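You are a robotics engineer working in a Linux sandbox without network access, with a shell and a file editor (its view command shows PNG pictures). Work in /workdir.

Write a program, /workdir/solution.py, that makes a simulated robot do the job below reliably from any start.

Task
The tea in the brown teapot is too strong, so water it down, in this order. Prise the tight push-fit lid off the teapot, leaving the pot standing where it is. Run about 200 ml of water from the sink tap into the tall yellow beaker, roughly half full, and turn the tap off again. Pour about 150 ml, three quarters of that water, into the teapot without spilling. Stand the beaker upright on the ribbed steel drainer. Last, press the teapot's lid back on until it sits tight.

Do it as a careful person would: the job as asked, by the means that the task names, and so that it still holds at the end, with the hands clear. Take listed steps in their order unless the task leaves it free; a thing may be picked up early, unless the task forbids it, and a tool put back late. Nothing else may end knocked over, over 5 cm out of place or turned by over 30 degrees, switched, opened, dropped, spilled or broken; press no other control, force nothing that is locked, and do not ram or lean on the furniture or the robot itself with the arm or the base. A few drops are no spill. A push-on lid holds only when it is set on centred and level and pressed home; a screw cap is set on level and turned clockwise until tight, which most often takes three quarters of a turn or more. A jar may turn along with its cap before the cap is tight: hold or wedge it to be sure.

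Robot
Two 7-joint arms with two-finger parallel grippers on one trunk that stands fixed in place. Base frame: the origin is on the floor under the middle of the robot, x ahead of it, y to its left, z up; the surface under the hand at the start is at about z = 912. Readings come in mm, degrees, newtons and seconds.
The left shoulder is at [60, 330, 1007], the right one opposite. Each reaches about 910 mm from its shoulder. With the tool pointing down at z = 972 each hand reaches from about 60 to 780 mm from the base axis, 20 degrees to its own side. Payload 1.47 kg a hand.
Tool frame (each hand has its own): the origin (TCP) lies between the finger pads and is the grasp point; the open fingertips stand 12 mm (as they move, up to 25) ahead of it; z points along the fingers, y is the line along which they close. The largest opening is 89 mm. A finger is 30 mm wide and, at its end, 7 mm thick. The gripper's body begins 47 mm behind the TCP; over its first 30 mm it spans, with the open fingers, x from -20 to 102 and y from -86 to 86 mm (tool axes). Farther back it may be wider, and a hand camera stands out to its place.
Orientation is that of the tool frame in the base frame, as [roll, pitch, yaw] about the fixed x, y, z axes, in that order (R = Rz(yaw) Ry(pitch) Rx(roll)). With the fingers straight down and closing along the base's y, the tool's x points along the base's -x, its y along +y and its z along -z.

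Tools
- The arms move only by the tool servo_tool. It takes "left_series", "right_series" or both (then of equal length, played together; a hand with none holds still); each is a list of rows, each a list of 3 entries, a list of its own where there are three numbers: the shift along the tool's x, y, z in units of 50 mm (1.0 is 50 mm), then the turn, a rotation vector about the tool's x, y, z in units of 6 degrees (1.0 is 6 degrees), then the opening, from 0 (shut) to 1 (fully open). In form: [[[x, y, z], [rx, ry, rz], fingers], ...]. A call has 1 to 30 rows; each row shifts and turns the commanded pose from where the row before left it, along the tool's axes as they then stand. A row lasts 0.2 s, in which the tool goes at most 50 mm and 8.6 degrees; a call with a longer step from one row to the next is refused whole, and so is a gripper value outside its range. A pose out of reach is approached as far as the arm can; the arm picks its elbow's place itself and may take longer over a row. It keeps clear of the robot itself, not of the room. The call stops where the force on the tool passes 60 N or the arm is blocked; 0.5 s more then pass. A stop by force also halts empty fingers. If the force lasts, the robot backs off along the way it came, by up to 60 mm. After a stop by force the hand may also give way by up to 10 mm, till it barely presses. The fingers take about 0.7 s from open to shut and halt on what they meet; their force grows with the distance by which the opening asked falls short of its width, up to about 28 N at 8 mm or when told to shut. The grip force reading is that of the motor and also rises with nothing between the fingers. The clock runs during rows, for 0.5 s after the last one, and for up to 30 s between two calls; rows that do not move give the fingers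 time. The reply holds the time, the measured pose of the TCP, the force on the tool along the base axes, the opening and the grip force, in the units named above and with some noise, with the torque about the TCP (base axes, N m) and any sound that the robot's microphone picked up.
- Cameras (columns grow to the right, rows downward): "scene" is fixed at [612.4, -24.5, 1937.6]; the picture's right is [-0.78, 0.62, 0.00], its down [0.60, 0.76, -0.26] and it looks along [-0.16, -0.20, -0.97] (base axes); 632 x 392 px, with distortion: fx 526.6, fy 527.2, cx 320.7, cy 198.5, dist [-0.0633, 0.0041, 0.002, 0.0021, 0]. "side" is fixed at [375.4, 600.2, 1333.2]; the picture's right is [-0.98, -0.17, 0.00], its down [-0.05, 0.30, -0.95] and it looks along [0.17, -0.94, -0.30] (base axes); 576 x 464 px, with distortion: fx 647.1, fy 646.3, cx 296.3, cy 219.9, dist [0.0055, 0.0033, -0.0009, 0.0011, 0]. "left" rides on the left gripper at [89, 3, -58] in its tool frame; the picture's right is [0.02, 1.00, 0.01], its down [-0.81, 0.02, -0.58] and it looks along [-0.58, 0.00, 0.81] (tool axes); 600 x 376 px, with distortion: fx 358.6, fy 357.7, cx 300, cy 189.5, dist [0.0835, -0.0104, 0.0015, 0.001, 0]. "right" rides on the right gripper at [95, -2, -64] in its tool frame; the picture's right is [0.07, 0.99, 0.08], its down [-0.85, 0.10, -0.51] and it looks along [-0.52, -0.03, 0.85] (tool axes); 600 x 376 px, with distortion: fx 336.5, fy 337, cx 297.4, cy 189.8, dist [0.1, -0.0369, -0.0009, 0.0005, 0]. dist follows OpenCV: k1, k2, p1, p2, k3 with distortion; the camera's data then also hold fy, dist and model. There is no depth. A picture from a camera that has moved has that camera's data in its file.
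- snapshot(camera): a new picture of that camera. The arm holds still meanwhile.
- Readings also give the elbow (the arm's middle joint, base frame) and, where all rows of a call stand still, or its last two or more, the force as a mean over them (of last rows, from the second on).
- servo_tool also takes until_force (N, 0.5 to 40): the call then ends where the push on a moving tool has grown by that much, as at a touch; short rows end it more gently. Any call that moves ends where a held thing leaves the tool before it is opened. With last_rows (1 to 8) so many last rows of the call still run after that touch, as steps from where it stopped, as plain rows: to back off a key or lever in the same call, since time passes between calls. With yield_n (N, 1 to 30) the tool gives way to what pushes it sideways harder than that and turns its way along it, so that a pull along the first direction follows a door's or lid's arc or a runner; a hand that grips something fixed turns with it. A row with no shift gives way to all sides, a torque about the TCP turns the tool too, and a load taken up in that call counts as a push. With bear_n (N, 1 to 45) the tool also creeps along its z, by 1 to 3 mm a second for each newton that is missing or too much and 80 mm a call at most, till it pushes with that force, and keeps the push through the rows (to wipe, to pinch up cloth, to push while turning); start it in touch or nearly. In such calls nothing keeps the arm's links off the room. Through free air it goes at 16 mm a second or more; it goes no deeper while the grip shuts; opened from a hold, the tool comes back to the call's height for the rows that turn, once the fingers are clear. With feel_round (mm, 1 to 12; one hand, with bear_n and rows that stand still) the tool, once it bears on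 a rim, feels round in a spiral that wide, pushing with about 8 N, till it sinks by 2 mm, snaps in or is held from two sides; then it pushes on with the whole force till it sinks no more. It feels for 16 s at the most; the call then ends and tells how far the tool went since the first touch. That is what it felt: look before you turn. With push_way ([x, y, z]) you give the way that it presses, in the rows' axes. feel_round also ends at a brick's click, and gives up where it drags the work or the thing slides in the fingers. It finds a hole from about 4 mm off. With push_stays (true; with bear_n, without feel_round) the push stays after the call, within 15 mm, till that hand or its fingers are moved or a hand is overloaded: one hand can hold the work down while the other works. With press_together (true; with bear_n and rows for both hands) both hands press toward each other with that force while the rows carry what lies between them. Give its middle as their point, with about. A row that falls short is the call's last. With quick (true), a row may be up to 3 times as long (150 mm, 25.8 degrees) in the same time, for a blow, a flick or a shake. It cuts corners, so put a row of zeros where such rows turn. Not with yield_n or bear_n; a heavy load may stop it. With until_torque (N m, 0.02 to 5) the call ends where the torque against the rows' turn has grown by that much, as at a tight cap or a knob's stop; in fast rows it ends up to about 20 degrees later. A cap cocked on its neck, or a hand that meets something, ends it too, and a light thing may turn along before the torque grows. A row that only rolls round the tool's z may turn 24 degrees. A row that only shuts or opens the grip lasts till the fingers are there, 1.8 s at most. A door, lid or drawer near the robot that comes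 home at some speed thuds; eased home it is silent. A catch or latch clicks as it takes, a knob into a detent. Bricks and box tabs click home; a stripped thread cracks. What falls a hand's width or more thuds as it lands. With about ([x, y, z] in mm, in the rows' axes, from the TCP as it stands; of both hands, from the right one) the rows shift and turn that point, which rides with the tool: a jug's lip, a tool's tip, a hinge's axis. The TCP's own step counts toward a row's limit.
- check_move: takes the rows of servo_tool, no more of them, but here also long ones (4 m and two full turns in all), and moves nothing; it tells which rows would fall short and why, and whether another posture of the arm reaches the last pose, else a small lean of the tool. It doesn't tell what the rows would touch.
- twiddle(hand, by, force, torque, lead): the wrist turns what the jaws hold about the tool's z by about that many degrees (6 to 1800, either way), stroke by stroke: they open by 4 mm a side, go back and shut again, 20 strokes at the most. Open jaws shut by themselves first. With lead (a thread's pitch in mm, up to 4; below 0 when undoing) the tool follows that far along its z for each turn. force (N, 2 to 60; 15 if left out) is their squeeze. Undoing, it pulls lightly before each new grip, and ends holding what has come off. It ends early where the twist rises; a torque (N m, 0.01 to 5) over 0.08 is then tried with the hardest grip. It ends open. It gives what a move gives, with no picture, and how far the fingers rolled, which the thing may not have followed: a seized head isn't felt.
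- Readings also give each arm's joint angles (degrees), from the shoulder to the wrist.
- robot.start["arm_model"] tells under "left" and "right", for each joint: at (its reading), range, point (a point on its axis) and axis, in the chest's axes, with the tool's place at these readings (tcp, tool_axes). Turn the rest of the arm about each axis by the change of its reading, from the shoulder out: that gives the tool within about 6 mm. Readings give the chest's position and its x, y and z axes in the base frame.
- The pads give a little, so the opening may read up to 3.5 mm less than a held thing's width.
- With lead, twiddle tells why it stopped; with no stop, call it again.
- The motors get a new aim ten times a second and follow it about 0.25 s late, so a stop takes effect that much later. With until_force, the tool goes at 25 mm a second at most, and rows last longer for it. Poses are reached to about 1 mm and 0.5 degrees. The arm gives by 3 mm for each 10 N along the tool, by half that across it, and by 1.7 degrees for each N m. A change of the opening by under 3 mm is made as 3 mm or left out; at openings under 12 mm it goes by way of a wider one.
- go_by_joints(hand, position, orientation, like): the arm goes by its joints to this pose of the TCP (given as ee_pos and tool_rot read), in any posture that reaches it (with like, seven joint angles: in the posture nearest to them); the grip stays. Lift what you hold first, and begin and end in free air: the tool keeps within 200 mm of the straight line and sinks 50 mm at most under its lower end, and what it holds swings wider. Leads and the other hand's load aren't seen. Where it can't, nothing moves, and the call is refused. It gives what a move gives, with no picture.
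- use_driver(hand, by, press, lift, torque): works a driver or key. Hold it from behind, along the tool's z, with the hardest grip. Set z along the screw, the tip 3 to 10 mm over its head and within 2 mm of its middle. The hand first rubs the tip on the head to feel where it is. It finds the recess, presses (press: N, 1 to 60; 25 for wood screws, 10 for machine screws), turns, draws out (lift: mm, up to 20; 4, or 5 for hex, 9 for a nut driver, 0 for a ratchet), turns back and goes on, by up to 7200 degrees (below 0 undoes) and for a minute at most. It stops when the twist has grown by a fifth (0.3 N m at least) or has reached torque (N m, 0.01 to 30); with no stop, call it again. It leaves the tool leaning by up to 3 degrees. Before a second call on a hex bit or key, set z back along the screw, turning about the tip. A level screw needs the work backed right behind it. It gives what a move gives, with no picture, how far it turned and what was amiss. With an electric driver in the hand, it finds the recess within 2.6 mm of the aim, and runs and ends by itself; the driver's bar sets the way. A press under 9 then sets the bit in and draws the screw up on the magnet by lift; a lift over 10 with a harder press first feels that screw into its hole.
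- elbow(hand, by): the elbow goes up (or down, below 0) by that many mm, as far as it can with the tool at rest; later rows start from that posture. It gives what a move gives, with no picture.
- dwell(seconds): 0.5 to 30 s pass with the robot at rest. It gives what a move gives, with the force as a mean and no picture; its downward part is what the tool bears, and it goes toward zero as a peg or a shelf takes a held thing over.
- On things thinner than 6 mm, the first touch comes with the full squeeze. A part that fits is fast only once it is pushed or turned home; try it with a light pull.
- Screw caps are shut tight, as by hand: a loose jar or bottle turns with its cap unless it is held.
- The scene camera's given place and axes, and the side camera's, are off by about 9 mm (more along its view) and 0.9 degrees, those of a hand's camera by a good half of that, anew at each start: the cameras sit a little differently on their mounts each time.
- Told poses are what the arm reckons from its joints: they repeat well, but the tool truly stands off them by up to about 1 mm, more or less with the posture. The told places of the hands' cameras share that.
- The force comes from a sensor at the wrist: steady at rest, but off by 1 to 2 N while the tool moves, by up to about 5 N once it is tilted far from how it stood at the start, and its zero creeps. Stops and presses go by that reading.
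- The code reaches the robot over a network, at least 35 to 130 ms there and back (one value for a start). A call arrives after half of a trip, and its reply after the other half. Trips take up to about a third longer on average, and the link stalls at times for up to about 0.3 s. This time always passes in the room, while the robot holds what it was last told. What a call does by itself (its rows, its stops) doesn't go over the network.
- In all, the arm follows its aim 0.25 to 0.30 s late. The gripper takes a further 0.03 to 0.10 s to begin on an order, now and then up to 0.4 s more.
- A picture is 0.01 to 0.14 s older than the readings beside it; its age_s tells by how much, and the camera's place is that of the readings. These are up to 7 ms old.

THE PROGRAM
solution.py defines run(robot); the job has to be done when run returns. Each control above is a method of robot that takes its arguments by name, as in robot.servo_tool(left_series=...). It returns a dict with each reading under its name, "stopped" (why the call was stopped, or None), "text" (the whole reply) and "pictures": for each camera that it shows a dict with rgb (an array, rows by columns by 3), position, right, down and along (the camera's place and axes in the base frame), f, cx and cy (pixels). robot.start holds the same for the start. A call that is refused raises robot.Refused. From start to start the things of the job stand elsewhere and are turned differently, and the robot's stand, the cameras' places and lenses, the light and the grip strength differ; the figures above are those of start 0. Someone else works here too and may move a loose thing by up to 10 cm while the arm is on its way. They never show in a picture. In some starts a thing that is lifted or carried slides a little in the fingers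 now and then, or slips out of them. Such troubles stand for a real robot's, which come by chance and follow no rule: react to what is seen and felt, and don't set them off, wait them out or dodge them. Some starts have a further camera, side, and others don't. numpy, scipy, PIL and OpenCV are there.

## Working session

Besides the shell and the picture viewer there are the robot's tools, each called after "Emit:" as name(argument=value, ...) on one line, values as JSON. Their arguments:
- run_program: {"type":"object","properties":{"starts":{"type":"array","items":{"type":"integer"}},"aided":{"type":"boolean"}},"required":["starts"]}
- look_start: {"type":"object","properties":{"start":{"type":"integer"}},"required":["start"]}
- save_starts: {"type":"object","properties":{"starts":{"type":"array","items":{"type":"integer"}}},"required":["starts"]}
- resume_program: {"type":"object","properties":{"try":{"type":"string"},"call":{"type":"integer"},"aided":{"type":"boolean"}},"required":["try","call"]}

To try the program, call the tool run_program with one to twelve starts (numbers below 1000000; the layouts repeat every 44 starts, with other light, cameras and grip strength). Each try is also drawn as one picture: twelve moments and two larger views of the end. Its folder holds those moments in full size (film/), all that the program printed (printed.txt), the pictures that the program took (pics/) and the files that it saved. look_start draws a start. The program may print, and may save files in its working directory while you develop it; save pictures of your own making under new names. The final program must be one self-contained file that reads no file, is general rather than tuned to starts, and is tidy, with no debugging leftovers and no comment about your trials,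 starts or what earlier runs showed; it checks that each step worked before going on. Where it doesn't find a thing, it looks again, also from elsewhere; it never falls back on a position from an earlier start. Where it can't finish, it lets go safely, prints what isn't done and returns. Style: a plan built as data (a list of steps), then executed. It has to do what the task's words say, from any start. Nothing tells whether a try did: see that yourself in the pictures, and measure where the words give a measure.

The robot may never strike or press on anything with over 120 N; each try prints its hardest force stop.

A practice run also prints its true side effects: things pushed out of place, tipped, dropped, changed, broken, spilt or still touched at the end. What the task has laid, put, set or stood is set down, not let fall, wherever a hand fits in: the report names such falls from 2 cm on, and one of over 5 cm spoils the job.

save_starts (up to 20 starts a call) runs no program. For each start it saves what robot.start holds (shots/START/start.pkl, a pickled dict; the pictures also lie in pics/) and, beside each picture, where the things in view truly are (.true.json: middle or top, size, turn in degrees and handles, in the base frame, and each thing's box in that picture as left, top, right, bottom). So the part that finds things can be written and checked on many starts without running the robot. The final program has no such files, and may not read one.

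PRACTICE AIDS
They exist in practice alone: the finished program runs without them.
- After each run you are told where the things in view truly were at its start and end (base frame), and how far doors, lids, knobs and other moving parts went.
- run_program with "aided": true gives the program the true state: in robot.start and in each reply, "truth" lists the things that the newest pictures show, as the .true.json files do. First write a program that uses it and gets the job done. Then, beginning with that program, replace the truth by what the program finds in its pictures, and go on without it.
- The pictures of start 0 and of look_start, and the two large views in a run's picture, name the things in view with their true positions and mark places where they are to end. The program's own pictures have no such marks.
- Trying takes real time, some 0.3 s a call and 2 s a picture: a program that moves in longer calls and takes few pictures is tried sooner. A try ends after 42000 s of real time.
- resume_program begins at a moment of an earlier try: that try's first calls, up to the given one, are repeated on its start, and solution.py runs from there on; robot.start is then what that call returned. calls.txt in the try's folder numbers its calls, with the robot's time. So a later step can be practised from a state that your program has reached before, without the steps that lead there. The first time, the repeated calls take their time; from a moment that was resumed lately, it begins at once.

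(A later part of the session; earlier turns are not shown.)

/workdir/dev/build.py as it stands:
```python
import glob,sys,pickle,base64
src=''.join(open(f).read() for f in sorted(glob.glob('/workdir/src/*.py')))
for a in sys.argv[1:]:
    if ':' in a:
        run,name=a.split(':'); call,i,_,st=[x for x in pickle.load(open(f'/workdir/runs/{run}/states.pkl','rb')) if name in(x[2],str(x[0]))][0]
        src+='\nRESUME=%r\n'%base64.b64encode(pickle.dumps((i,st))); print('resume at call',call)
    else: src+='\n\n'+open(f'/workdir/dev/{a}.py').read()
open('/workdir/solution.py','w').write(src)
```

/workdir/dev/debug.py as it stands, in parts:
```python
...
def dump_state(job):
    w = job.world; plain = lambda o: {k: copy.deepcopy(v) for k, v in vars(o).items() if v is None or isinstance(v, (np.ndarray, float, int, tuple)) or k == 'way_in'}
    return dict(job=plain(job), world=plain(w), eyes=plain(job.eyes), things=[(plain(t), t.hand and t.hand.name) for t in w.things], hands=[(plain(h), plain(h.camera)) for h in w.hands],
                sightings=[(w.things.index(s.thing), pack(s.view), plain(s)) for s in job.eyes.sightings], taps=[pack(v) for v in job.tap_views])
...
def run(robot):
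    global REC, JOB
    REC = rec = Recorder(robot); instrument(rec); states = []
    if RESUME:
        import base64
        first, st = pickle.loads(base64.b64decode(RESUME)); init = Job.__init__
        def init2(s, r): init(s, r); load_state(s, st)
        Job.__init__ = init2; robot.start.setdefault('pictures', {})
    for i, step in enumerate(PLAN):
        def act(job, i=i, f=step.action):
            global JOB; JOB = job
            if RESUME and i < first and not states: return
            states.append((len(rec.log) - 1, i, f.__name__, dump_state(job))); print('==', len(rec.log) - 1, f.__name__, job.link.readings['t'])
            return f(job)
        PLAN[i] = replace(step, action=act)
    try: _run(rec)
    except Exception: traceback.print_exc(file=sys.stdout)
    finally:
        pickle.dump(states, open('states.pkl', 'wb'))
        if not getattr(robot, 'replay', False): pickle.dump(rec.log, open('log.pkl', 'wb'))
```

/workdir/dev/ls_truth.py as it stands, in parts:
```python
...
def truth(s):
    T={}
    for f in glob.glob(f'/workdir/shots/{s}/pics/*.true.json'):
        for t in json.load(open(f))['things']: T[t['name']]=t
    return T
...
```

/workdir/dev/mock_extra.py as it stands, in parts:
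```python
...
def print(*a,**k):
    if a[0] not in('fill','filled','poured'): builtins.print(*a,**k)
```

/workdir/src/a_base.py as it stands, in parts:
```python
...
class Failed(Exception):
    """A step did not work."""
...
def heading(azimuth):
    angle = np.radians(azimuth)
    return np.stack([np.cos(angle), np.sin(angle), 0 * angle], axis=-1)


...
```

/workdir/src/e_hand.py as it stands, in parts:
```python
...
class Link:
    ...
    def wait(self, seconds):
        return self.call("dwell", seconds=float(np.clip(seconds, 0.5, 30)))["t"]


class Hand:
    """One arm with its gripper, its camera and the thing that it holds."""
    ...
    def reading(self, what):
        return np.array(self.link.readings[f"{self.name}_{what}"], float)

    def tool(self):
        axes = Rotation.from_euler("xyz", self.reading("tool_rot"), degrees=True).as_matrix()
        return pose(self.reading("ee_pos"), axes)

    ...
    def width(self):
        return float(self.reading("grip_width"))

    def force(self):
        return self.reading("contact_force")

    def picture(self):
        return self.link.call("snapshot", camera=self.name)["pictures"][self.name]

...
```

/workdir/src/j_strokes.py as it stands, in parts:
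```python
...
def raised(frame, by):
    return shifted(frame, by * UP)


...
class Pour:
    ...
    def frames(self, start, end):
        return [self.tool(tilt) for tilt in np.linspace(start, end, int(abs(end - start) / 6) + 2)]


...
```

```bash
cd /workdir; cat dev/mock.py dev/mock_extra.py dev/replay.py dev/pics.py dev/x1.py dev/mont.py dev/ls_truth.py; ls runs/015_start2 runs/016_start2; ls runs/015_start2/pics | head -10; ls runs/015_start2/pics | wc -l; cat runs/016_start2/printed.txt | head -60
```

```text
"""kinematic mock: checks that the planner finds ways on every layout"""
import os; os.environ['OMP_NUM_THREADS']=os.environ['OPENBLAS_NUM_THREADS']='1'
import sys,glob,pickle,time,traceback
sys.path.insert(0,'/workdir/dev')
from ls_truth import truth
for f in sorted(glob.glob('/workdir/src/*.py')): exec(compile(open(f).read(),f,'exec'))
np.set_printoptions(precision=1,suppress=True,linewidth=200)
LAY=pickle.load(open('/workdir/dev/layouts.pkl','rb'))
class Mock:
    class Refused(Exception): pass
    def __init__(s,n):
        s.start=pickle.load(open(f'/workdir/shots/{n}/start.pkl','rb')); s.r={k:v for k,v in s.start.items()}; s.calls=0; s.swings=0; s.wet=0
    def set(s,h,q):
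        T=s.hands[h].arm.tools(q[None])[0]; s.r[h+'_joint angles']=q; s.r[h+'_ee_pos']=T[:3,3]
        with warnings.catch_warnings():
            warnings.simplefilter('ignore'); s.r[h+'_tool_rot']=Rotation.from_matrix(T[:3,:3]).as_euler('xyz',degrees=True)
    def rep(s,dt,**k): s.r['t']+=dt; s.calls+=1; return dict(s.r,**{'stopped':None,'heard':None,**k})
    def servo_tool(s,**k):
        h='left' if 'left_series' in k else 'right'; H=s.hands[h]; q=H.joints()[None]; T=H.tool()
        for sh,ro,op in k[h+'_series']:
            assert length(np.array(sh))<=1.001 and length(np.array(ro))*6<=8.6
            T=T@pose(np.array(sh)*50,turn(np.array(ro)*6)); q,e=H.arm.approach(q,T[None],6)
        s.set(h,q[0]); fr=[f.name for f in traceback.extract_stack()]
        if op>0: s.r[h+'_grip_width']=op*89
        elif 'take' in fr: s.r[h+'_grip_width']=25 if 'grasp_knob' in fr else 70
        elif 'grip' in fr: s.r[h+'_grip_width']=12 if 'grasp_lever' in fr else 0
        stop='until_force' in k and 'glide' not in fr and 'grasp_knob' not in fr and 'prise_lid_off' not in fr
        return s.rep(.2*len(k[h+'_series'])+.6,stopped='force' if stop else None,heard='snap' if 'press_lid_on' in fr else 'pop' if 'prise_lid_off' in fr else None)
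    def go_by_joints(s,hand,position,orientation,like):
        s.swings+=1; s.wet+=hand=='left' and s.job.world.water>0 and s.job.left.load is not None
        d=np.abs(np.array(like)-s.hands[hand].joints()).max(); s.set(hand,np.array(like)); return s.rep(d/45+1)
    def dwell(s,seconds): return s.rep(seconds+.6,**{h+'_mean force':[0,0,0] for h in HANDS})
    def snapshot(s,camera): s.pics=getattr(s,'pics',0)+1; return dict(pictures=s.start['pictures'],stopped=None)
def why(world,hand,st,k):
    p=Planner(world,hand,**k); q=hand.joints()[None]; best=(99,); path=[st.frames[0]]+trace(st.frames,15,5); q,_=p.arm.approach(q,path[0][None],30); em=0
    allb=['teapot','lid','beaker','tap','lever']; wo=list(k.get('without',()))+([hand.load.name] if hand.load else [])
    for i,T in enumerate(path):
        q,e=p.arm.approach(q,T[None],6); em=max(em,e[0]); c,r=p.arm.balls(q,p.hand_balls); c=c[0]; r=r+p.margins
        G={n:ball_gaps(c,world.balls([x for x in allb if x!=n])) for n in allb if n not in wo}; G['other']=ball_gaps(c,world.other(hand).bulk())-8
        if world.sink is not None: G.update({n:box_gaps(carry(np.linalg.inv(world.sink),c),np.array([b])) for n,b in KITCHEN.items()})
        for n,g in G.items():
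            g=g-r; g[p.own:]+=np.where(g[p.own:]>5,99,0); j=g.argmin(); nl=len(p.arm.link_balls)
            best=min(best,(round(min(g[j],98)),n,f'link{p.arm.carriers[j]}' if j<nl else str(p.hand_balls[j-nl].round().astype(int)),f'{i}/{len(path)}'))
    return best,round(em)
def trial(n,verbose=False,jit=0):
    global find_sink,fit_tap,best_placement
    L=LAY[n%44]; m=Mock(n%44); S=L['sink']; P={'teapot':L['pot'].copy(),'beaker':pose(L['bk'])}
    if n>=44:
        rng=np.random.default_rng(n); k=['teapot','beaker'][n//44%2]; o=P[k].copy()
        for _ in range(999):
            P[k]=shifted(o,heading(rng.uniform(0,360))*rng.uniform(40,100)); x,y,_=carry(np.linalg.inv(S),P[k][:3,3]); B=carry_balls(P['teapot'],POT_BALLS)
            if -375<x<-60 and (-235 if k=='teapot' else -275)<y<-20 and (length(B[:,:2]-P['beaker'][:2,3])-B[:,3]).min()>48: break
    find_sink=lambda v,t:(S.copy(),2); fit_tap=lambda v,s:(S.copy(),S@pose(0,turn(UP*128))); best_placement=lambda v,t,f,**k:(f,1)
    def sight(self,th,view):
        self.world.top=S[2,3]
        if th.frame is None: th.frame=P[th.name].copy()
        if th.name=='teapot' and th.covered: self.world.lid.frame=pose(th.foot()+119*UP)
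        return True
    class FV:
        robot_balls=None
        def behind(s,b): return s
    Eyes.sight=Eyes.search=sight; Eyes.settle_load=lambda *a,**k:0; Eyes.view=lambda s,h,p=None:(p or h.picture(),FV())[1]
    Job.gauge=lambda s,*a:50. if 'pour' in [f.name for f in traceback.extract_stack()] else 200.
    if os.path.exists('/workdir/dev/mock_extra.py'): exec(open('/workdir/dev/mock_extra.py').read(),globals())
    job=Job(m); m.job=job; m.hands={h.name:h for h in job.world.hands}; t0=time.time(); notes=[]
    global reach
    real=reach
    def spy(world,hand,strokes,**k):
        t=time.time(); sw=m.swings
        try: st=real(world,hand,strokes,**k)
        except NoWay:
            if verbose:
                for x in strokes[::max(1,len(strokes)//12)]: print('   no',x.note if isinstance(x.note,tuple) else '',why(world,hand,x,k))
            raise
        c=Planner(world,hand,**k).follow([st.frames],np.array([0]),hand.joints()[None])[0][0]
        who=[f.name for f in traceback.extract_stack() if f.name not in('reach','spy')][-1]; nt=st.note
        if isinstance(nt,Pour): nt=(nt.azimuth,nt.way-nt.azimuth,nt.height)
        nt=None if nt is None or not isinstance(nt,(tuple,float)) else np.round([x for x in np.atleast_1d(np.array(nt,object)) if np.ndim(x)==0]).astype(int).tolist()
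        if verbose: print('  ',who,hand.name,nt,round(c,1),hand.joints(),'swings',m.swings-sw,round(time.time()-t,1),why(world,hand,st,k))
        if c>2.5 or who in('pour','grasp_lever','pick_beaker_up','move_beaker_nearer'): notes.append(f'{who[:11]}{nt or ""}{c:.1f}'.replace(' ',''))
        return st
    reach=spy; res='ok'
    try:
        for step in PLAN:
            step.action(job)
    except Failed as e: res=f'FAIL {step.action.__name__} {[f.name for f in traceback.extract_tb(e.__traceback__)][2:-1]}: {e}'
    finally: reach=real
    print(n,res,f't{m.r["t"]:.0f} c{m.calls} p{m.pics} sw{m.swings} wet{m.wet} cpu{time.time()-t0:.0f}',*notes,flush=True)
if __name__=='__main__':
    for n in eval(sys.argv[1]): trial(n,len(sys.argv)>2)
import builtins
def print(*a,**k):
    if a[0] not in('fill','filled','poured'): builtins.print(*a,**k)
import glob,sys,pickle,os
for f in sorted(glob.glob('/workdir/src/*.py'))+['/workdir/dev/debug.py']: exec(compile(open(f).read(),f,'exec'))
class Replay:
    replay=True
    class Refused(Exception): pass
    def __init__(s, run, n=10**6):
        s.old, s.i = pickle.load(open(f'/workdir/runs/{run}/log.pkl', 'rb'))[:n + 1], 0; s.start = s.old[0][2]
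    def __getattr__(s, name):
        def call(**k):
            s.i += 1
            if s.i >= len(s.old): raise SystemExit('replay over')
            if s.old[s.i][0] != name: raise SystemExit(f'diverged at {s.i}: {name} for {s.old[s.i][0]}')
            if isinstance(s.old[s.i][2], str): raise s.Refused(s.old[s.i][2])
            return s.old[s.i][2]
        return call
if __name__=='__main__':
    os.chdir('/tmp'); run(Replay(sys.argv[1]))
import sys,pickle;sys.path.insert(0,'/workdir/dev')
from mont import *
log=pickle.load(open(f'/workdir/runs/{sys.argv[1]}/log.pkl','rb'))
idx=[i for i in eval(sys.argv[2]) if i<len(log) and log[i][0]=='snapshot']
montage([list(log[i][2]['pictures'].values())[0]['rgb'][...,::-1].copy() for i in idx],int(sys.argv[3]),'/tmp/a.png',int(sys.argv[4]),idx)
_feel=Hand.feel
def feel3(s,frames,*a,**k):
    if k.get('until_force')==12:
        print(frames[-1][:3,3]+[0,0,10])
        _feel(s,[raised(s.tool(),-7)])
        for i in range(16):
            _feel(s,[raised(s.tool(),-1)]); print(s.tool()[:3,3],s.force(),s.reading('ft_torque')*100,s.width())
            if s.force()[2]>15: break
        s.link.wait(1)
        for i in range(10):
            _feel(s,[raised(s.tool(),1.5)]); print(s.tool()[:3,3],s.force(),s.reading('ft_torque')*100,s.width())
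        raise Failed('x')
    return _feel(s,frames,*a,**k)
Hand.feel=feel3
import cv2,sys,numpy as np
def montage(files,cols,out,w=None,labels=None):
    ims=[cv2.imread(f) if isinstance(f,str) else f for f in files]
    ims=[i if i is not None else np.zeros((300,500,3),np.uint8) for i in ims]
    W=w or ims[0].shape[1]; H=int(W*ims[0].shape[0]/ims[0].shape[1])
    ims=[cv2.resize(i,(W,H),interpolation=cv2.INTER_AREA if W<i.shape[1] else cv2.INTER_CUBIC) for i in ims]
    for k,i in enumerate(ims):
        cv2.putText(i,str(labels[k] if labels else k),(4,18),0,0.6,(0,0,255),2)
    while len(ims)%cols: ims.append(np.zeros_like(ims[0]))
    cv2.imwrite(out,np.vstack([np.hstack(ims[i:i+cols]) for i in range(0,len(ims),cols)]))
import json,glob,pickle,sys,os
import numpy as np
def truth(s):
    T={}
    for f in glob.glob(f'/workdir/shots/{s}/pics/*.true.json'):
        for t in json.load(open(f))['things']: T[t['name']]=t
    return T
if __name__=='__main__':
  names={}
  for s in sorted(map(int,os.listdir('shots'))):
    T=truth(s); names.update(T)
    d=pickle.load(open(f'shots/{s}/start.pkl','rb'))
    p=T.get('teapot',{});b=T.get('yellow beaker',{});l=T.get('teapot lid',{});sp=T.get('sink tap spout',{});dr=T.get('sink drainer',{})
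    I=lambda v:[int(x) for x in v] if v else None
    print(s,'pot',I(p.get('centre')),I(p.get('size')),p.get('yaw'),'bk',I(b.get('centre')),I(b.get('size')),'dr',I(dr.get('top')),dr.get('yaw'),'sp',I(sp.get('pivot')),I(sp.get('handles',[None])[0]),sp.get('now'),'L',I(d['left_ee_pos']),'R',I(d['right_ee_pos']), 'side' in d['pictures'])
  for n in names.values(): print(n)
runs/015_start2:
calls.txt
film
film.png
pics
printed.txt
solution.py

runs/016_start2:
calls.txt
film
film.png
printed.txt
solution.py
000_left.json
000_left.png
000_right.json
000_right.png
000_scene.json
000_scene.png
000_side.json
000_side.png
003_left.json
003_left.png
96
Traceback (most recent call last):
  File "solution.py", line 1601, in run
    robot = Replay(robot, *RESUME); robot.out = sys.stdout; sys.stdout = io.StringIO()
  File "solution.py", line 1582, in __init__
    s.robot, s.old, s.i = robot, pickle.load(open(path, 'rb'))[:n + 1], 0
                                             ~~~~^^^^^^^^^^^^
FileNotFoundError: [Errno 2] No such file or directory: '/workdir/runs/015_start2/log.pkl'
```

```bash
cd /workdir; cat runs/015_start2/printed.txt | cut -c1-200 | head -150; head -20 runs/015_start2/calls.txt; cat runs/015_start2/pics/$(ls runs/015_start2/pics | grep json | sed -n 5p)
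```

```text
  .sight 4 beaker left True [496.8 -50.7 910.6] stand 0 (array([ 1.8, -6.7,  2.1]), 0)
  .sight 4 beaker right True [501.8 -43.4 906.6] stand 0 (array([ 6.8,  0.6, -1.9]), 0)
  .sight 4 beaker left True [497.6 -44.5 906.9] stand 0 (array([ 2.6, -0.5, -1.6]), 0)
  .sight 4 beaker right True [494.1 -43.  911.3] stand 0 (array([-0.9,  1. ,  2.8]), 0)
  .sight 4 teapot left False [ 583.5 -205.2  911.3] stand None (array([-1.8,  2. ,  2.3]), 0)
  .sight 4 teapot right True [ 584.5 -208.7  911.4] stand 1 (array([-0.8, -1.5,  2.4]), 0)
  .sight 4 teapot left True [ 586.8 -207.9  910.3] stand 1 (array([ 1.5, -0.7,  1.3]), 0)
  .sight 4 teapot right False [ 586.8 -207.9  910.3] stand None (array([ 1.5, -0.7,  1.3]), 0)
  #drift 5 left [-50.  -46.5  89.6 118.  100.9 -24.4 -47.5] [-50.  -72.9  77.6 128.4  78.6   1.3  -9.7]
  .sight 8 beaker left True [492.7 -43.1 911.4] stand 0 (array([-2.3,  0.9,  2.9]), 0)
  .sight 13 beaker right True [493.3 -43.2 910.9] stand 0 (array([-1.7,  0.8,  2.4]), 0)
  .sight 15 teapot right True [ 584.6 -206.6  910.8] stand 1 (array([-0.7,  0.6,  1.8]), 0)
  .sight 22 teapot right True [ 584.8 -206.7  909.2] stand 1 (array([-0.5,  0.5,  0.2]), 0)
  .sight 24 teapot right True [ 584.8 -206.7  908.6] stand 1 (array([-0.4,  0.5, -0.4]), 0)
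  # 26 ['grasp_knob'] servo_tool right  pop [0.1, 0.0, 0.6]
  .sight 29 teapot right True [ 584.6 -206.3  908.7] stand 1 (array([ 0.3, -1.1, -0.3]), 0)
  # 32 ['touch_down'] servo_tool right stopped in row 8 (right hand): force l None [0.1, 0.0, 0.4]
  .sight 35 lid right True [601.2 -68.3 908.6] stand 2 (array([ 1.2,  0.7, -0.4]), 0)
  .sight 39 beaker left True [494.2 -43.4 908.6] stand 0 (array([-0.8,  0.6,  0.1]), 0)
  .sight 42 beaker left True [494.5 -43.5 908.3] stand 0 (array([-0.5,  0.5, -0.2]), 0)
  .sight 44 beaker left True [494.6 -43.5 908.4] stand 0 (array([-0.4,  0.5, -0.1]), 0)
  .sight 46 beaker left True [494.6 -43.6 908.4] stand 0 (array([-0.4,  0.4, -0.1]), 0)
  .load 49 beaker 1 1.2 [-75.2   0.5  21.3] lean 0.4 (array([ 0.2, -0.1, -1.2]), 1)
  .load 61 beaker 1 1.8 [-75.5   0.4  20.8] lean 0.4 (array([ 0.3, -0.5, -1. ]), 1)
fill 95.6 7.0 7.135575942915377 43.368 0.0 [10.3 -1.4  0.3]
  .load 63 beaker 1 0.4 [-75.4   0.3  21.1] lean 0.6 (array([ 0.3, -0.5, -1. ]), 1)
fill 98.3 7.0 9.17431192660549 39.704 0.7550874013667139 [ 9.7 -1.5  0.3]
  .load 65 beaker 1 0.2 [-75.3   0.3  21.3] lean 0.7 (array([ 0.4, -0.5, -1. ]), 1)
fill 101.0 7.0 14.271151885830776 39.536 1.321402952391738 [ 9.4 -1.5  0.2]
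  .load 68 beaker 1 0.2 [-75.2   0.3  21.3] lean 0.8 (array([ 0.4, -0.5, -1. ]), 1)
fill 104.5 9.0 28.54230377166156 35.08 0.0 [10.3 -1.6  0.5]
  .load 70 beaker 1 0.2 [-75.4   0.3  21.2] lean 0.7 (array([ 0.3, -0.6, -1.1]), 1)
fill 107.1 9.0 47.910295616717626 53.336 7.44922763271383 [ 9.8 -1.6  0.5]
  .load 72 beaker 1 0.1 [-75.4   0.3  21.1] lean 0.6 (array([ 0.3, -0.6, -1.1]), 1)
fill 109.8 9.0 66.25891946992864 72.688 7.114288713849792 [ 9.3 -1.8  0.4]
  .load 74 beaker 1 0.1 [-75.4   0.3  21. ] lean 0.5 (array([ 0.3, -0.5, -1.1]), 1)
fill 112.5 9.0 82.56880733944953 90.56 6.7550376288266785 [ 8.6 -1.9  0.6]
  .load 76 beaker 1 0.5 [-75.4   0.1  21.5] lean 0.7 (array([ 0.3, -0.6, -1.2]), 1)
fill 115.1 9.0 100.91743119266054 111.2 6.743444841473594 [ 8.1 -1.8  0.7]
  .load 78 beaker 1 0.2 [-75.3   0.1  21.6] lean 0.8 (array([ 0.4, -0.6, -1.2]), 1)
fill 117.8 9.0 122.32415902140673 131.568 6.91197652792112 [ 7.9 -2.   0.5]
  .load 80 beaker 1 0.1 [-75.3   0.1  21.6] lean 0.9 (array([ 0.3, -0.6, -1.2]), 1)
fill 120.2 9.0 142.71151885830784 146.656 7.123255623103228 [ 7.5 -1.5  0.8]
  .load 82 beaker 1 0.1 [-75.3   0.1  21.5] lean 0.8 (array([ 0.3, -0.6, -1.2]), 1)
fill 122.1 9.0 159.02140672782875 164.592 7.296775299690915 [ 7.3 -1.8  0.6]
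  .load 84 beaker 1 0.1 [-75.3   0.1  21.6] lean 0.8 (array([ 0.3, -0.6, -1.3]), 1)
fill 123.7 9.0 168.19571865443424 171.696 7.320944241867315 [ 7.2 -1.9  0.5]
  # 90 ['shut_tap'] servo_tool right stopped in row 1 (right hand): force l None [-4.5, -0.1, 1.8]
  .load 92 beaker 1 0.4 [-75.3   0.1  21.2] lean 0.7 (array([ 0.5, -0.6, -1.2]), 1)
  .load 94 beaker 1 0.3 [-75.4   0.1  20.9] lean 0.7 (array([ 0.5, -0.5, -1.1]), 1)
filled 199.88 200.008
  .sight 96 teapot right True [ 585.2 -205.5  908.9] stand 1 (array([ 0.9, -0.3, -0.1]), 0)
  .sight 102 teapot right True [ 586.4 -200.7  908.8] stand 3 (array([ 2.1,  4.5, -0.2]), 0)
  .load 103 beaker 2 0.9 [-75.9   0.7  21.2] lean 34.9 (array([ 0.4, -0.5, -0.4]), 36)
  .load 109 beaker 1 1.4 [-76.5   0.8  21.3] lean 58.2 (array([ 0.1, -0.2, -1. ]), 59)
poured 74.0 68.888
  .load 115 beaker 1 0.7 [-76.8   0.9  20.8] lean 58.3 (array([ 0.3,  0. , -1.1]), 59)
poured 76.69800000000001 50.480000000000004
  # 120 ['touch_down'] servo_tool left stopped in row 9 (left hand): force li None [1.0, 2.2, 2.2]
  .sight 123 beaker left True [429.1 -98.5 908.9] stand 4 (array([ 0.1, -0.5,  0.4]), 0)
  .sight 127 teapot right True [ 585.7 -202.6  909.2] stand 3 (array([1.5, 2.6, 0.2]), 0)
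  .sight 129 lid right True [600.7 -67.1 908.6] stand 2 (array([ 0.7,  1.9, -0.4]), 0)
  .sight 133 lid right True [600.6 -67.5 908.8] stand 2 (array([ 0.6,  1.5, -0.2]), 0)
  .sight 135 lid right True [600.7 -67.9 908.8] stand 2 (array([ 0.7,  1.1, -0.2]), 0)
  .load 139 lid 1 2.1 [-1.5 -0.6 40.3] lean 1.0 (array([2.1, 0.6, 2.2]), 0)
  .sight 141 teapot right True [ 585.6 -203.5  909.1] stand 3 (array([1.3, 1.7, 0.1]), 0)
  .sight 143 teapot right True [ 585.5 -203.6  909.3] stand 3 (array([1.2, 1.6, 0.3]), 0)
  # 145 ['press_lid_on'] servo_tool right stopped in row 14 (right hand): force  None [0.1, 0.6, -0.9]
Traceback (most recent call last):
  File "solution.py", line 1584, in run
    try: _run(rec)
         ~~~~^^^^^
  File "solution.py", line 1536, in run
    step.action(job)
    ~~~~~~~~~~~^^^^^
  File "solution.py", line 1367, in press_lid_on
    raise Failed("the lid did not snap home")
<run_path>.Failed: the lid did not snap home
1 5.2 s servo_tool
2 5.2 s snapshot
3 10.2 s servo_tool
4 10.4 s snapshot
5 15.8 s servo_tool
6 15.8 s snapshot
7 19.2 s go_by_joints
8 19.3 s snapshot
9 22.6 s servo_tool
10 24.3 s servo_tool
11 24.3 s snapshot
12 26.3 s servo_tool
13 26.3 s snapshot
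14 28.6 s servo_tool
15 28.6 s snapshot
16 30.3 s servo_tool
17 32.4 s go_by_joints
18 34.2 s go_by_joints
19 35.9 s go_by_joints
20 37.5 s go_by_joints
{"position": [391.6, 222.7, 1385.6], "right": [-0.5412, -0.8334, 0.1128], "down": [-0.7241, 0.3937, -0.5663], "along": [0.4275, -0.3881, -0.8165], "f": 335.6, "cx": 291.8, "cy": 189.2, "fy": 336.1, "dist": [0.0934, -0.0184, 0.0002, 0.0014, 0], "model": "radial", "age_s": 0.023}
```

```bash
cd /workdir; ls runs/015_start2/pics | grep png | tr '\n' ' '; grep snapshot runs/015_start2/calls.txt | cut -d' ' -f1 | tr '\n' ' '
python - <<'E'
import re
s=open('dev/debug.py').read()
s=s.replace("pickle.dump(rec.log, open('log.pkl', 'wb'))","pickle.dump([(n, k, r if isinstance(r, str) else dict(r, pictures={c: dict(p, rgb=None) for c, p in (r.get('pictures') or {}).items()}), w) for n, k, r, w in rec.log], open('log.pkl', 'wb'))")
open('dev/debug.py','w').write(s)
E
cat > dev/x1.py <<'E'
_feel=Hand.feel
def feel3(s,frames,*a,**k):
    if k.get('until_force')==12:
        def tell():
            s.picture(); l,p=REC.truth['teapot lid'],REC.truth['teapot']
            print(s.tool()[:3,3],s.force(),s.reading('ft_torque')*100,s.width(),np.array(l['centre'])-(np.array(p['centre'])+2.3*heading(p['yaw'])),l.get('tilt'))
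        print(frames[-1][:3,3]+[0,0,10]); tell()
        _feel(s,[raised(s.tool(),-7)]); tell()
        for i in range(16):
            _feel(s,[raised(s.tool(),-1.5)]); tell()
            if s.force()[2]>15: break
        s.link.wait(1)
        for i in range(8):
            _feel(s,[raised(s.tool(),1.5)]); tell()
        raise Failed('x')
    return _feel(s,frames,*a,**k)
Hand.feel=feel3
E
python dev/build.py debug x1
```

```text
000_left.png 000_right.png 000_scene.png 000_side.png 003_left.png 006_right.png 009_left.png 011_left.png 015_right.png 017_right.png 020_right.png 028_right.png 031_right.png 037_right.png 044_right.png 050_left.png 053_left.png 056_left.png 058_left.png 062_left.png 070_right.png 077_left.png 080_left.png 082_left.png 086_left.png 088_left.png 090_left.png 093_left.png 095_left.png 097_left.png 100_left.png 102_left.png 104_left.png 114_left.png 116_left.png 119_right.png 126_right.png 127_left.png 135_left.png 142_left.png 152_left.png 156_right.png 159_right.png 163_right.png 165_right.png 170_right.png 172_right.png 174_right.png 2 4 6 8 11 13 15 22 24 29 35 39 42 44 46 49 55 61 63 65 68 70 72 74 76 78 80 82 84 92 94 96 102 103 109 115 123 127 129 133 135 139 141 143 
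```

Emit:
run_program(starts=[2], aided=true)

```text
start 2: the program crashed; ended at 45 s after 29 calls; force stops 0; side effects: teapot/cap is still touched; picture: runs/017_start2/film.png
truly, at the start (base frame, mm): teapot middle [583.0, -207.0, 970.0], turned -5.0 degrees; yellow beaker middle [495.0, -44.0, 971.0], turned 143.0 degrees; teapot lid middle [585.0, -207.0, 1045.0], turned -5.0 degrees; dinner plate middle [565.0, -405.0, 1050.0], turned -95.0 degrees; dinner plate middle [561.0, -444.0, 1040.0], turned -95.0 degrees; steel side plate middle [558.0, -484.0, 1029.0], turned -95.0 degrees; sink tap spout middle [752.0, 18.0, 1162.0], turned to -52.0 degrees (shut 0.0, open 60.0)
truly, at the end (base frame, mm): teapot middle [582.0, -205.0, 970.0], turned -5.0 degrees; yellow beaker middle [495.0, -44.0, 971.0], turned 143.0 degrees; sink drainer top [575.0, -214.0, 909.0], turned -95.0 degrees; teapot lid middle [585.0, -205.0, 1127.0], turned -5.0 degrees; dinner plate middle [565.0, -405.0, 1050.0], turned -95.0 degrees; dinner plate middle [561.0, -444.0, 1040.0], turned -95.0 degrees; sink tap spout middle [752.0, 18.0, 1162.0], turned to -52.0 degrees (shut 0.0, open 60.0); sink tap lever middle [787.0, -103.0, 983.0], turned to 0.0 degrees (shut 0.0, open 40.0); scouring pad box middle [812.0, -292.0, 979.0], turned -121.0 degrees; steel side plate middle [558.0, -484.0, 1029.0], turned -95.0 degrees; dinner plate middle [554.0, -530.0, 1049.0], turned -95.0 degrees; honey jar middle [935.0, -162.0, 1069.0], turned -149.0 degrees; narrow serving board middle [831.0, -458.0, 1052.0], turned -95.0 degrees; orange middle [952.0, -256.0, 1053.0]; dried mint jar lid middle [946.0, -357.0, 1157.0], turned -39.0 degrees; dried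 mint jar middle [946.0, -357.0, 1092.0], turned -39.0 degrees
truly, parts that move: sink tap spout turns from 0 (shut) to 60 (open) degrees: -52 at the start, -52 to -52 on the way, -52 at the end; sink tap lever turns from 0 (shut) to 40 (open) degrees: 0 at the start, 0 to 0 on the way, 0 at the end
lib/python3.13/copy.py", line 260, in _reconstruct
    state = deepcopy(state, memo)
    y = copier(x, memo)
    y[deepcopy(key, memo)] = deepcopy(value, memo)
                             ~~~~~~~~^^^^^^^^^^^^^
    y = _reconstruct(x, memo, *rv)
    state = deepcopy(state, memo)
    y = copier(x, memo)
    y[deepcopy(key, memo)] = deepcopy(value, memo)
                             ~~~~~~~~^^^^^^^^^^^^^
    y = _reconstruct(x, memo, *rv)
    state = deepcopy(state, memo)
    y = copier(x, memo)
    y[deepcopy(key, memo)] = deepcopy(value, memo)
                             ~~~~~~~~^^^^^^^^^^^^^
    y = copier(memo)
TypeError: Recorder.__getattr__.<locals>.call() takes 0 positional arguments but 1 was given
Traceback (most recent call last):
  File "solution.py", line 1615, in run
    pickle.dump(states, open('states.pkl', 'wb'))
    ~~~~~~~~~~~^^^^^^^^^^^^^^^^^^^^^^^^^^^^^^^^^^
_pickle.PicklingError: Can't pickle <class '<run_path>.Teapot'>: import of module '<run_path>' failed
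```

```bash
cd /workdir; sed -i "s/isinstance(v, (np.ndarray, float, int, tuple)) or k == 'way_in'/isinstance(v, (np.ndarray, float, int, np.number, np.bool_)) or k in ('way_in', 'done')/" dev/debug.py; python dev/build.py debug x1
```

```text
(no output)
```

Emit:
run_program(starts=[2], aided=true)

```text
start 2: the simulator could not run this start; take another
```

```bash
cd /workdir; ls -la runs/018_start2; tail -45 runs/018_start2/printed.txt | cut -c1-200
```

```text
total 104
drwxr-xr-x  4 agent agent  4096 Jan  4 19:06 .
drwxr-xr-x 18 agent agent  4096 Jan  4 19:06 ..
drwxr-xr-x  2 agent agent  4096 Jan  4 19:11 .link
drwxr-xr-x  2 agent agent  4096 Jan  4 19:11 pics
-rw-r--r--  1 agent agent  4473 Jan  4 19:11 printed.txt
-rw-r--r--  1 agent agent 78377 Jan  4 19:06 solution.py
  .sight 15 teapot right True [ 585.  -206.5  910.6] stand 1 (array([-0.3,  0.7,  1.6]), 0)
  .sight 22 teapot right True [ 585.2 -206.5  909.3] stand 1 (array([-0.1,  0.7,  0.3]), 0)
  .sight 24 teapot right True [ 585.2 -206.6  908.6] stand 1 (array([-0.1,  0.6, -0.4]), 0)
  # 26 ['grasp_knob'] servo_tool right  pop [-0.2, 0.1, 0.3]
  .sight 29 teapot right True [ 585.  -206.1  909. ] stand 1 (array([ 0.7, -0.9, -0. ]), 0)
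== 29 lay_lid_down 43.9
  # 32 ['touch_down'] servo_tool right stopped in row 9 (right hand): force l None [-0.1, 0.2, 0.3]
  .sight 35 lid right True [602.  -71.5 908.9] stand 2 (array([ 2. ,  0.5, -0.1]), 0)
== 36 pick_beaker_up 54.1
  .sight 39 beaker left True [494.1 -43.4 908.9] stand 0 (array([-0.9,  0.6,  0.4]), 0)
  .sight 42 beaker left True [494.4 -43.5 908.7] stand 0 (array([-0.6,  0.5,  0.2]), 0)
  .sight 44 beaker left True [494.5 -43.5 908.7] stand 0 (array([-0.5,  0.5,  0.2]), 0)
  .sight 46 beaker left True [494.5 -43.6 908.7] stand 0 (array([-0.5,  0.4,  0.2]), 0)
== 48 hold_under_tap 69.5
  .load 49 beaker 1 1.5 [-76.    0.1  22.2] lean 0.4 (array([ 0.4,  0.1, -0.2]), 1)
== 51 grasp_lever 75.0
== 57 run_water 87.3
  .load 61 beaker 1 0.7 [-76.1   0.2  22.8] lean 0.2 (array([ 0.1, -0.1, -0.6]), 0)
fill 92.9 7.0 -2.038735983690114 78.768 0.0 [10.1 -1.1  0.5]
  .load 63 beaker 1 0.2 [-76.2   0.2  22.9] lean 0.2 (array([ 0.1, -0.1, -0.7]), 0)
fill 95.5 7.0 10.19367991845057 18.816 4.704775346977204 [ 9.2 -1.1  0.4]
  .load 65 beaker 1 0.2 [-76.2   0.2  23. ] lean 0.1 (array([ 0.1, -0.2, -0.7]), 0)
fill 98.2 7.0 21.406727828746188 31.968 4.4219380377141935 [ 8.6 -1.1  0.4]
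  .load 67 beaker 1 0.2 [-76.1   0.1  23.2] lean 0.0 (array([ 0.1, -0.2, -0.8]), 0)
fill 100.8 7.0 33.63914373088686 46.64 4.478199126297812 [ 8.1 -1.2  0.4]
  .load 69 beaker 1 0.2 [-76.    0.1  23.1] lean 0.1 (array([ 0.1, -0.2, -0.7]), 0)
fill 103.5 7.0 43.83282364933742 60.392 4.345827543976895 [ 7.6 -1.   0.5]
  .load 71 beaker 1 0.1 [-76.    0.1  23. ] lean 0.0 (array([ 0.1, -0.1, -0.7]), 0)
fill 106.2 7.0 61.16207951070338 74.72800000000001 4.610391083081344 [ 7.5 -1.   0.6]
  .load 73 beaker 1 0.1 [-76.1   0.   23. ] lean 0.1 (array([ 0. , -0.1, -0.8]), 0)
fill 108.8 7.0 75.43323139653415 89.72 4.795569972908084 [ 7.3 -1.4  0.5]
  .load 75 beaker 1 0.3 [-76.1   0.1  23.2] lean 0.1 (array([ 0.1, -0.2, -0.8]), 0)
fill 111.5 7.0 89.70438328236494 106.4 4.9146353295291885 [ 6.7 -1.2  0.5]
  .load 77 beaker 1 0.5 [-76.    0.1  22.8] lean 0.1 (array([ 0. , -0.1, -0.8]), 0)
fill 114.2 7.0 102.95616717635068 118.848 4.969661129600074 [ 6.6 -1.4  0.5]
  .load 79 beaker 1 0.1 [-76.    0.1  22.9] lean 0.1 (array([ 0.1, -0.1, -0.8]), 0)
fill 116.8 7.0 119.26605504587157 136.552 5.066810540020608 [ 6.2 -1.3  0.5]
  .load 81 beaker 1 0.2 [-76.1   0.   22.8] lean 0.1 (array([ 0. , -0.1, -0.9]), 0)
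fill 119.1 7.0 137.61467889908258 147.736 5.23203768815011 [ 6.  -1.4  0.5]
  .load 83 beaker 1 0.1 [-76.1   0.1  22.8] lean 0.1 (array([ 0. , -0.1, -0.9]), 0)
fill 121.0 7.0 148.8277268093782 160.15200000000002 5.344819422167917 [ 5.2 -1.4  0.6]
  .load 85 beaker 1 0.1 [-76.    0.1  22.9] lean 0.0 (array([ 0. , -0.1, -0.9]), 0)
fill 122.7 7.0 159.02140672782878 170.504 5.427474283990736 [ 4.8 -1.5  0.6]
  .load 87 beaker 1 0.0 [-76.    0.1  22.9] lean 0.0 (array([ 0. , -0.1, -0.9]), 0)
fill 124.1 7.0 166.15698267074413 178.192 5.476295151593971 [ 4.8 -1.5  0.5]
```

Emit:
run_program(starts=[46], aided=true)

```text
start 46: the program ran to its end; ended at 240 s after 172 calls; force stops 0; side effects: teapot/cap is still touched; picture: runs/019_start46/film.png
truly, at the start (base frame, mm): teapot middle [583.0, -207.0, 970.0], turned -5.0 degrees; yellow beaker middle [495.0, -44.0, 971.0], turned 143.0 degrees; teapot lid middle [585.0, -207.0, 1045.0], turned -5.0 degrees
truly, at the end (base frame, mm): teapot middle [584.0, -207.0, 970.0], turned -5.0 degrees; yellow beaker middle [457.0, -54.0, 971.0], turned 136.0 degrees; teapot lid middle [587.0, -207.0, 1047.0], turned -35.0 degrees; dinner plate middle [565.0, -405.0, 1050.0], turned -95.0 degrees; sink tap lever middle [787.0, -103.0, 983.0], turned to -0.0 degrees (shut 0.0, open 40.0); dinner plate middle [561.0, -444.0, 1040.0], turned -95.0 degrees; scouring pad box middle [812.0, -292.0, 979.0], turned -121.0 degrees; steel side plate middle [558.0, -484.0, 1029.0], turned -95.0 degrees; sink tap spout middle [752.0, 18.0, 1162.0], turned to -52.0 degrees (shut 0.0, open 60.0); dinner plate middle [554.0, -530.0, 1049.0], turned -95.0 degrees; honey jar middle [935.0, -162.0,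 1069.0], turned -149.0 degrees; narrow serving board middle [831.0, -458.0, 1052.0], turned -95.0 degrees; honey jar lid middle [935.0, -162.0, 1112.0], turned -149.0 degrees; orange middle [952.0, -256.0, 1053.0]; dried mint jar middle [946.0, -357.0, 1092.0], turned -39.0 degrees; dried mint jar lid middle [946.0, -357.0, 1157.0], turned -39.0 degrees
truly, parts that move: sink tap spout turns from 0 (shut) to 60 (open) degrees: -52 at the start, -52 to -52 on the way, -52 at the end; sink tap lever turns from 0 (shut) to 40 (open) degrees: 0 at the start, 0 to 7.2 on the way, -0 at the end
e [ 584.6 -207.3  908.9] stand 1 (array([-0.7, -0.1, -0.1]), 0)
[ 586.6 -206.8 1068.5]
[ 586.6 -206.8 1081.7] [-0.1  0.  -0.9] [-1. -1.  0.] 25.2 [ 0.7  0.2 88. ] 2
[ 586.4 -206.5 1074.4] [-0.3  0.1 -0.8] [-2. -5.  0.] 25.2 [ 0.7  0.2 81. ] 2
[ 586.6 -206.8 1072.8] [-0.1  0.1 -0.6] [-2. -2.  1.] 25.2 [ 0.7  0.2 80. ] 2
[ 586.3 -206.7 1071.5] [-0.5  0.1 -0.8] [-3.  1.  1.] 25.2 [ 0.7  0.2 78. ] 2
[ 586.4 -206.5 1070.6] [-0.2  0.1  0.5] [0. 1. 1.] 25.2 [-0.3  0.2 77. ] 2
[ 586.7 -206.6 1070. ] [-0.5 -0.1  2.9] [4. 1. 0.] 25.2 [-0.3  0.2 77. ] 2
  # 142 ['press_lid_on'] servo_tool right  snap [-0.5, 0.1, 2.7]
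[ 586.4 -206.8 1068.2] [-0.5  0.1  2.7] [20.  8.  4.] 25.2 [-0.3  0.2 75. ] 2
[ 586.5 -206.7 1068.2] [-0.7 -0.6  3.8] [18.  7.  2.] 25.2 [-0.3  0.2 75. ] 2
[ 586.4 -206.7 1068.2] [-1.3 -1.   6.8] [16. 15.  2.] 25.2 [-0.3  0.2 75. ] 2
[ 586.4 -206.7 1068.2] [-2.  -1.3  8.3] [20. 14.  2.] 25.2 [-0.3  0.2 75. ] 2
[ 586.5 -206.7 1068.2] [-2.9 -1.7 11.3] [14. 18.  4.] 25.2 [-0.3  0.2 75. ] 2
[ 586.6 -206.7 1068.2] [-3.3 -1.8 12.6] [15. 18.  4.] 25.2 [-0.3  0.2 75. ] 2
[ 587.1 -206.4 1068.3] [-3.6 -2.  15.4] [16. 20.  4.] 25.2 [-0.3  0.2 75. ] 2
[ 587.4 -206.3 1068.3] [-1.4 -1.6 13.6] [16. 10.  3.] 25.2 [-0.3  1.2 75. ] 2
[ 587.4 -206.3 1068.3] [-0.8 -1.3 10.3] [16.  2.  3.] 25.2 [-0.3  1.2 75. ] 2
[ 587.4 -206.3 1068.3] [-0.3 -0.9  8.8] [12.  0.  2.] 25.2 [-0.3  1.2 75. ] 2
[ 587.4 -206.3 1068.3] [ 0.5 -0.6  5.9] [14. -5.  2.] 25.2 [-0.3  1.2 75. ] 2
[ 587.4 -206.3 1068.3] [ 1.3 -0.2  4.4] [ 9. -3.  1.] 25.2 [-0.3  1.2 75. ] 2
[ 587.2 -206.3 1068.3] [1.8 0.2 1.9] [ 12. -12.  -2.] 25.2 [ 0.7  0.2 75. ] 2
[ 587.  -206.3 1068.3] [0.5 0.1 0.8] [ 6. -7. -1.] 25.2 [ 0.7  0.2 75. ] 2
  # 171 ['press_lid_on'] servo_tool right  pop [-0.5, 0.1, 1.1]
[ 586.8 -206.3 1070.1] [-0.5  0.1  1.1] [3. 1. 0.] 25.2 [-0.3  0.2 77. ] 2
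Traceback (most recent call last):
  File "solution.py", line 1612, in run
    try: _run(rec)
         ~~~~^^^^^
  File "solution.py", line 1536, in run
    step.action(job)
    ~~~~~~~~~~~^^^^^
  File "solution.py", line 1610, in act
    return f(job)
  File "solution.py", line 1365, in press_lid_on
    hand.feel([raised(seated(azimuth), 6), raised(seated(azimuth), -10)], mm=1.5, until_force=12)
    ~~~~~~~~~^^^^^^^^^^^^^^^^^^^^^^^^^^^^^^^^^^^^^^^^^^^^^^^^^^^^^^^^^^^^^^^^^^^^^^^^^^^^^^^^^^^^
  File "solution.py", line 1576, in feel2
    r = feel(s, frames, *a, **k)
  File "solution.py", line 1633, in feel3
    raise Failed('x')
<run_path>.Failed: x
```

```bash
cd /workdir; ls -la runs/019_start46; grep -v "^fill \|\.load" runs/019_start46/printed.txt | tail -75 | cut -c1-200
```

```text
total 8304
drwxr-xr-x  4 agent agent    4096 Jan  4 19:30 .
drwxr-xr-x 19 agent agent    4096 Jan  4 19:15 ..
-rw-r--r--  1 agent agent    3597 Jan  1  1970 calls.txt
drwxr-xr-x  2 agent agent    4096 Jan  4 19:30 film
-rw-r--r--  1 agent agent 1676524 Jan  1  1970 film.png
drwxr-xr-x  2 agent agent    4096 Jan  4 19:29 pics
-rw-r--r--  1 agent agent    7514 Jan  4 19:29 printed.txt
-rw-r--r--  1 agent agent   78377 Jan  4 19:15 solution.py
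-rw-r--r--  1 agent agent 6709801 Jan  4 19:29 states.pkl
  .sight 22 teapot right True [ 584.9 -207.6  909.6] stand 1 (array([-0.4, -0.4,  0.6]), 0)
  # 24 ['grasp_knob'] servo_tool right  pop [0.0, 0.0, 0.2]
  .sight 27 teapot right True [ 584.9 -207.5  910.7] stand 1 (array([-0.4, -0.3,  1.7]), 0)
== 27 lay_lid_down 41.3
  # 30 ['touch_down'] servo_tool right stopped in row 9 (right hand): force l None [0.0, 0.1, 0.5]
  .sight 33 lid right True [600.3 -69.5 910.5] stand 2 (array([1.3, 0.5, 1.5]), 0)
== 34 pick_beaker_up 53.4
  .sight 37 beaker left True [493.2 -43.8 910. ] stand 0 (array([-1.8,  0.2,  1.5]), 0)
  .sight 40 beaker left True [493.7 -43.5 909.4] stand 0 (array([-1.3,  0.5,  0.9]), 0)
  .sight 42 beaker left True [493.8 -43.5 909.4] stand 0 (array([-1.2,  0.5,  0.9]), 0)
  .sight 44 beaker left True [493.8 -43.5 909.4] stand 0 (array([-1.2,  0.5,  0.9]), 0)
== 46 hold_under_tap 70.0
== 49 grasp_lever 75.9
== 55 run_water 87.9
== 72 shut_tap 110.3
  # 76 ['shut_tap'] servo_tool right stopped in row 1 (right hand): force l None [-5.1, -0.3, 0.0]
filled 186.752 186.736
== 80 pour 122.3
  .sight 82 teapot right True [ 585.2 -207.5  909.6] stand 1 (array([-0.1, -0.3,  0.6]), 0)
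  .sight 88 teapot right True [ 584.2 -207.4  908.9] stand 1 (array([-1.1, -0.2, -0.1]), 0)
poured 74.0 85.976
poured 79.61314285714286 48.088
  #drift 103 left [  11.7   23.7   35.7   88.6   99.2   11.2 -115.9] [  19.7   21.9   25.    88.8  101.7   14.4 -114.9]
== 103 stand_beaker 178.3
  # 107 ['touch_down'] servo_tool left stopped in row 8 (left hand): force li None [-1.1, 0.2, 1.9]
  .sight 110 beaker left True [457.  -53.7 908.9] stand 3 (array([-0. ,  0.3,  0.4]), 0)
== 110 pick_lid_up 193.0
  .sight 113 teapot right True [ 584.3 -207.5  909. ] stand 1 (array([-1. , -0.3,  0. ]), 0)
  .sight 115 lid right True [598.5 -70.6 908.4] stand 2 (array([-0.5, -0.6, -0.6]), 0)
  .sight 119 lid right True [598.6 -70.4 908.3] stand 2 (array([-0.4, -0.4, -0.7]), 0)
  .sight 121 lid right True [599.  -70.5 908.4] stand 2 (array([-0. , -0.5, -0.6]), 0)
== 124 press_lid_on 213.9
  .sight 127 teapot right True [ 584.5 -207.3  908.7] stand 1 (array([-0.8, -0.1, -0.3]), 0)
  .sight 129 teapot right True [ 584.6 -207.3  908.9] stand 1 (array([-0.7, -0.1, -0.1]), 0)
[ 586.6 -206.8 1068.5]
[ 586.6 -206.8 1081.7] [-0.1  0.  -0.9] [-1. -1.  0.] 25.2 [ 0.7  0.2 88. ] 2
[ 586.4 -206.5 1074.4] [-0.3  0.1 -0.8] [-2. -5.  0.] 25.2 [ 0.7  0.2 81. ] 2
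[ 586.6 -206.8 1072.8] [-0.1  0.1 -0.6] [-2. -2.  1.] 25.2 [ 0.7  0.2 80. ] 2
[ 586.3 -206.7 1071.5] [-0.5  0.1 -0.8] [-3.  1.  1.] 25.2 [ 0.7  0.2 78. ] 2
[ 586.4 -206.5 1070.6] [-0.2  0.1  0.5] [0. 1. 1.] 25.2 [-0.3  0.2 77. ] 2
[ 586.7 -206.6 1070. ] [-0.5 -0.1  2.9] [4. 1. 0.] 25.2 [-0.3  0.2 77. ] 2
  # 142 ['press_lid_on'] servo_tool right  snap [-0.5, 0.1, 2.7]
[ 586.4 -206.8 1068.2] [-0.5  0.1  2.7] [20.  8.  4.] 25.2 [-0.3  0.2 75. ] 2
[ 586.5 -206.7 1068.2] [-0.7 -0.6  3.8] [18.  7.  2.] 25.2 [-0.3  0.2 75. ] 2
[ 586.4 -206.7 1068.2] [-1.3 -1.   6.8] [16. 15.  2.] 25.2 [-0.3  0.2 75. ] 2
[ 586.4 -206.7 1068.2] [-2.  -1.3  8.3] [20. 14.  2.] 25.2 [-0.3  0.2 75. ] 2
[ 586.5 -206.7 1068.2] [-2.9 -1.7 11.3] [14. 18.  4.] 25.2 [-0.3  0.2 75. ] 2
[ 586.6 -206.7 1068.2] [-3.3 -1.8 12.6] [15. 18.  4.] 25.2 [-0.3  0.2 75. ] 2
[ 587.1 -206.4 1068.3] [-3.6 -2.  15.4] [16. 20.  4.] 25.2 [-0.3  0.2 75. ] 2
[ 587.4 -206.3 1068.3] [-1.4 -1.6 13.6] [16. 10.  3.] 25.2 [-0.3  1.2 75. ] 2
[ 587.4 -206.3 1068.3] [-0.8 -1.3 10.3] [16.  2.  3.] 25.2 [-0.3  1.2 75. ] 2
[ 587.4 -206.3 1068.3] [-0.3 -0.9  8.8] [12.  0.  2.] 25.2 [-0.3  1.2 75. ] 2
[ 587.4 -206.3 1068.3] [ 0.5 -0.6  5.9] [14. -5.  2.] 25.2 [-0.3  1.2 75. ] 2
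[ 587.4 -206.3 1068.3] [ 1.3 -0.2  4.4] [ 9. -3.  1.] 25.2 [-0.3  1.2 75. ] 2
[ 587.2 -206.3 1068.3] [1.8 0.2 1.9] [ 12. -12.  -2.] 25.2 [ 0.7  0.2 75. ] 2
[ 587.  -206.3 1068.3] [0.5 0.1 0.8] [ 6. -7. -1.] 25.2 [ 0.7  0.2 75. ] 2
  # 171 ['press_lid_on'] servo_tool right  pop [-0.5, 0.1, 1.1]
[ 586.8 -206.3 1070.1] [-0.5  0.1  1.1] [3. 1. 0.] 25.2 [-0.3  0.2 77. ] 2
Traceback (most recent call last):
  File "solution.py", line 1612, in run
    try: _run(rec)
         ~~~~^^^^^
  File "solution.py", line 1536, in run
    step.action(job)
    ~~~~~~~~~~~^^^^^
  File "solution.py", line 1610, in act
    return f(job)
  File "solution.py", line 1365, in press_lid_on
    hand.feel([raised(seated(azimuth), 6), raised(seated(azimuth), -10)], mm=1.5, until_force=12)
    ~~~~~~~~~^^^^^^^^^^^^^^^^^^^^^^^^^^^^^^^^^^^^^^^^^^^^^^^^^^^^^^^^^^^^^^^^^^^^^^^^^^^^^^^^^^^^
  File "solution.py", line 1576, in feel2
    r = feel(s, frames, *a, **k)
  File "solution.py", line 1633, in feel3
    raise Failed('x')
<run_path>.Failed: x
```

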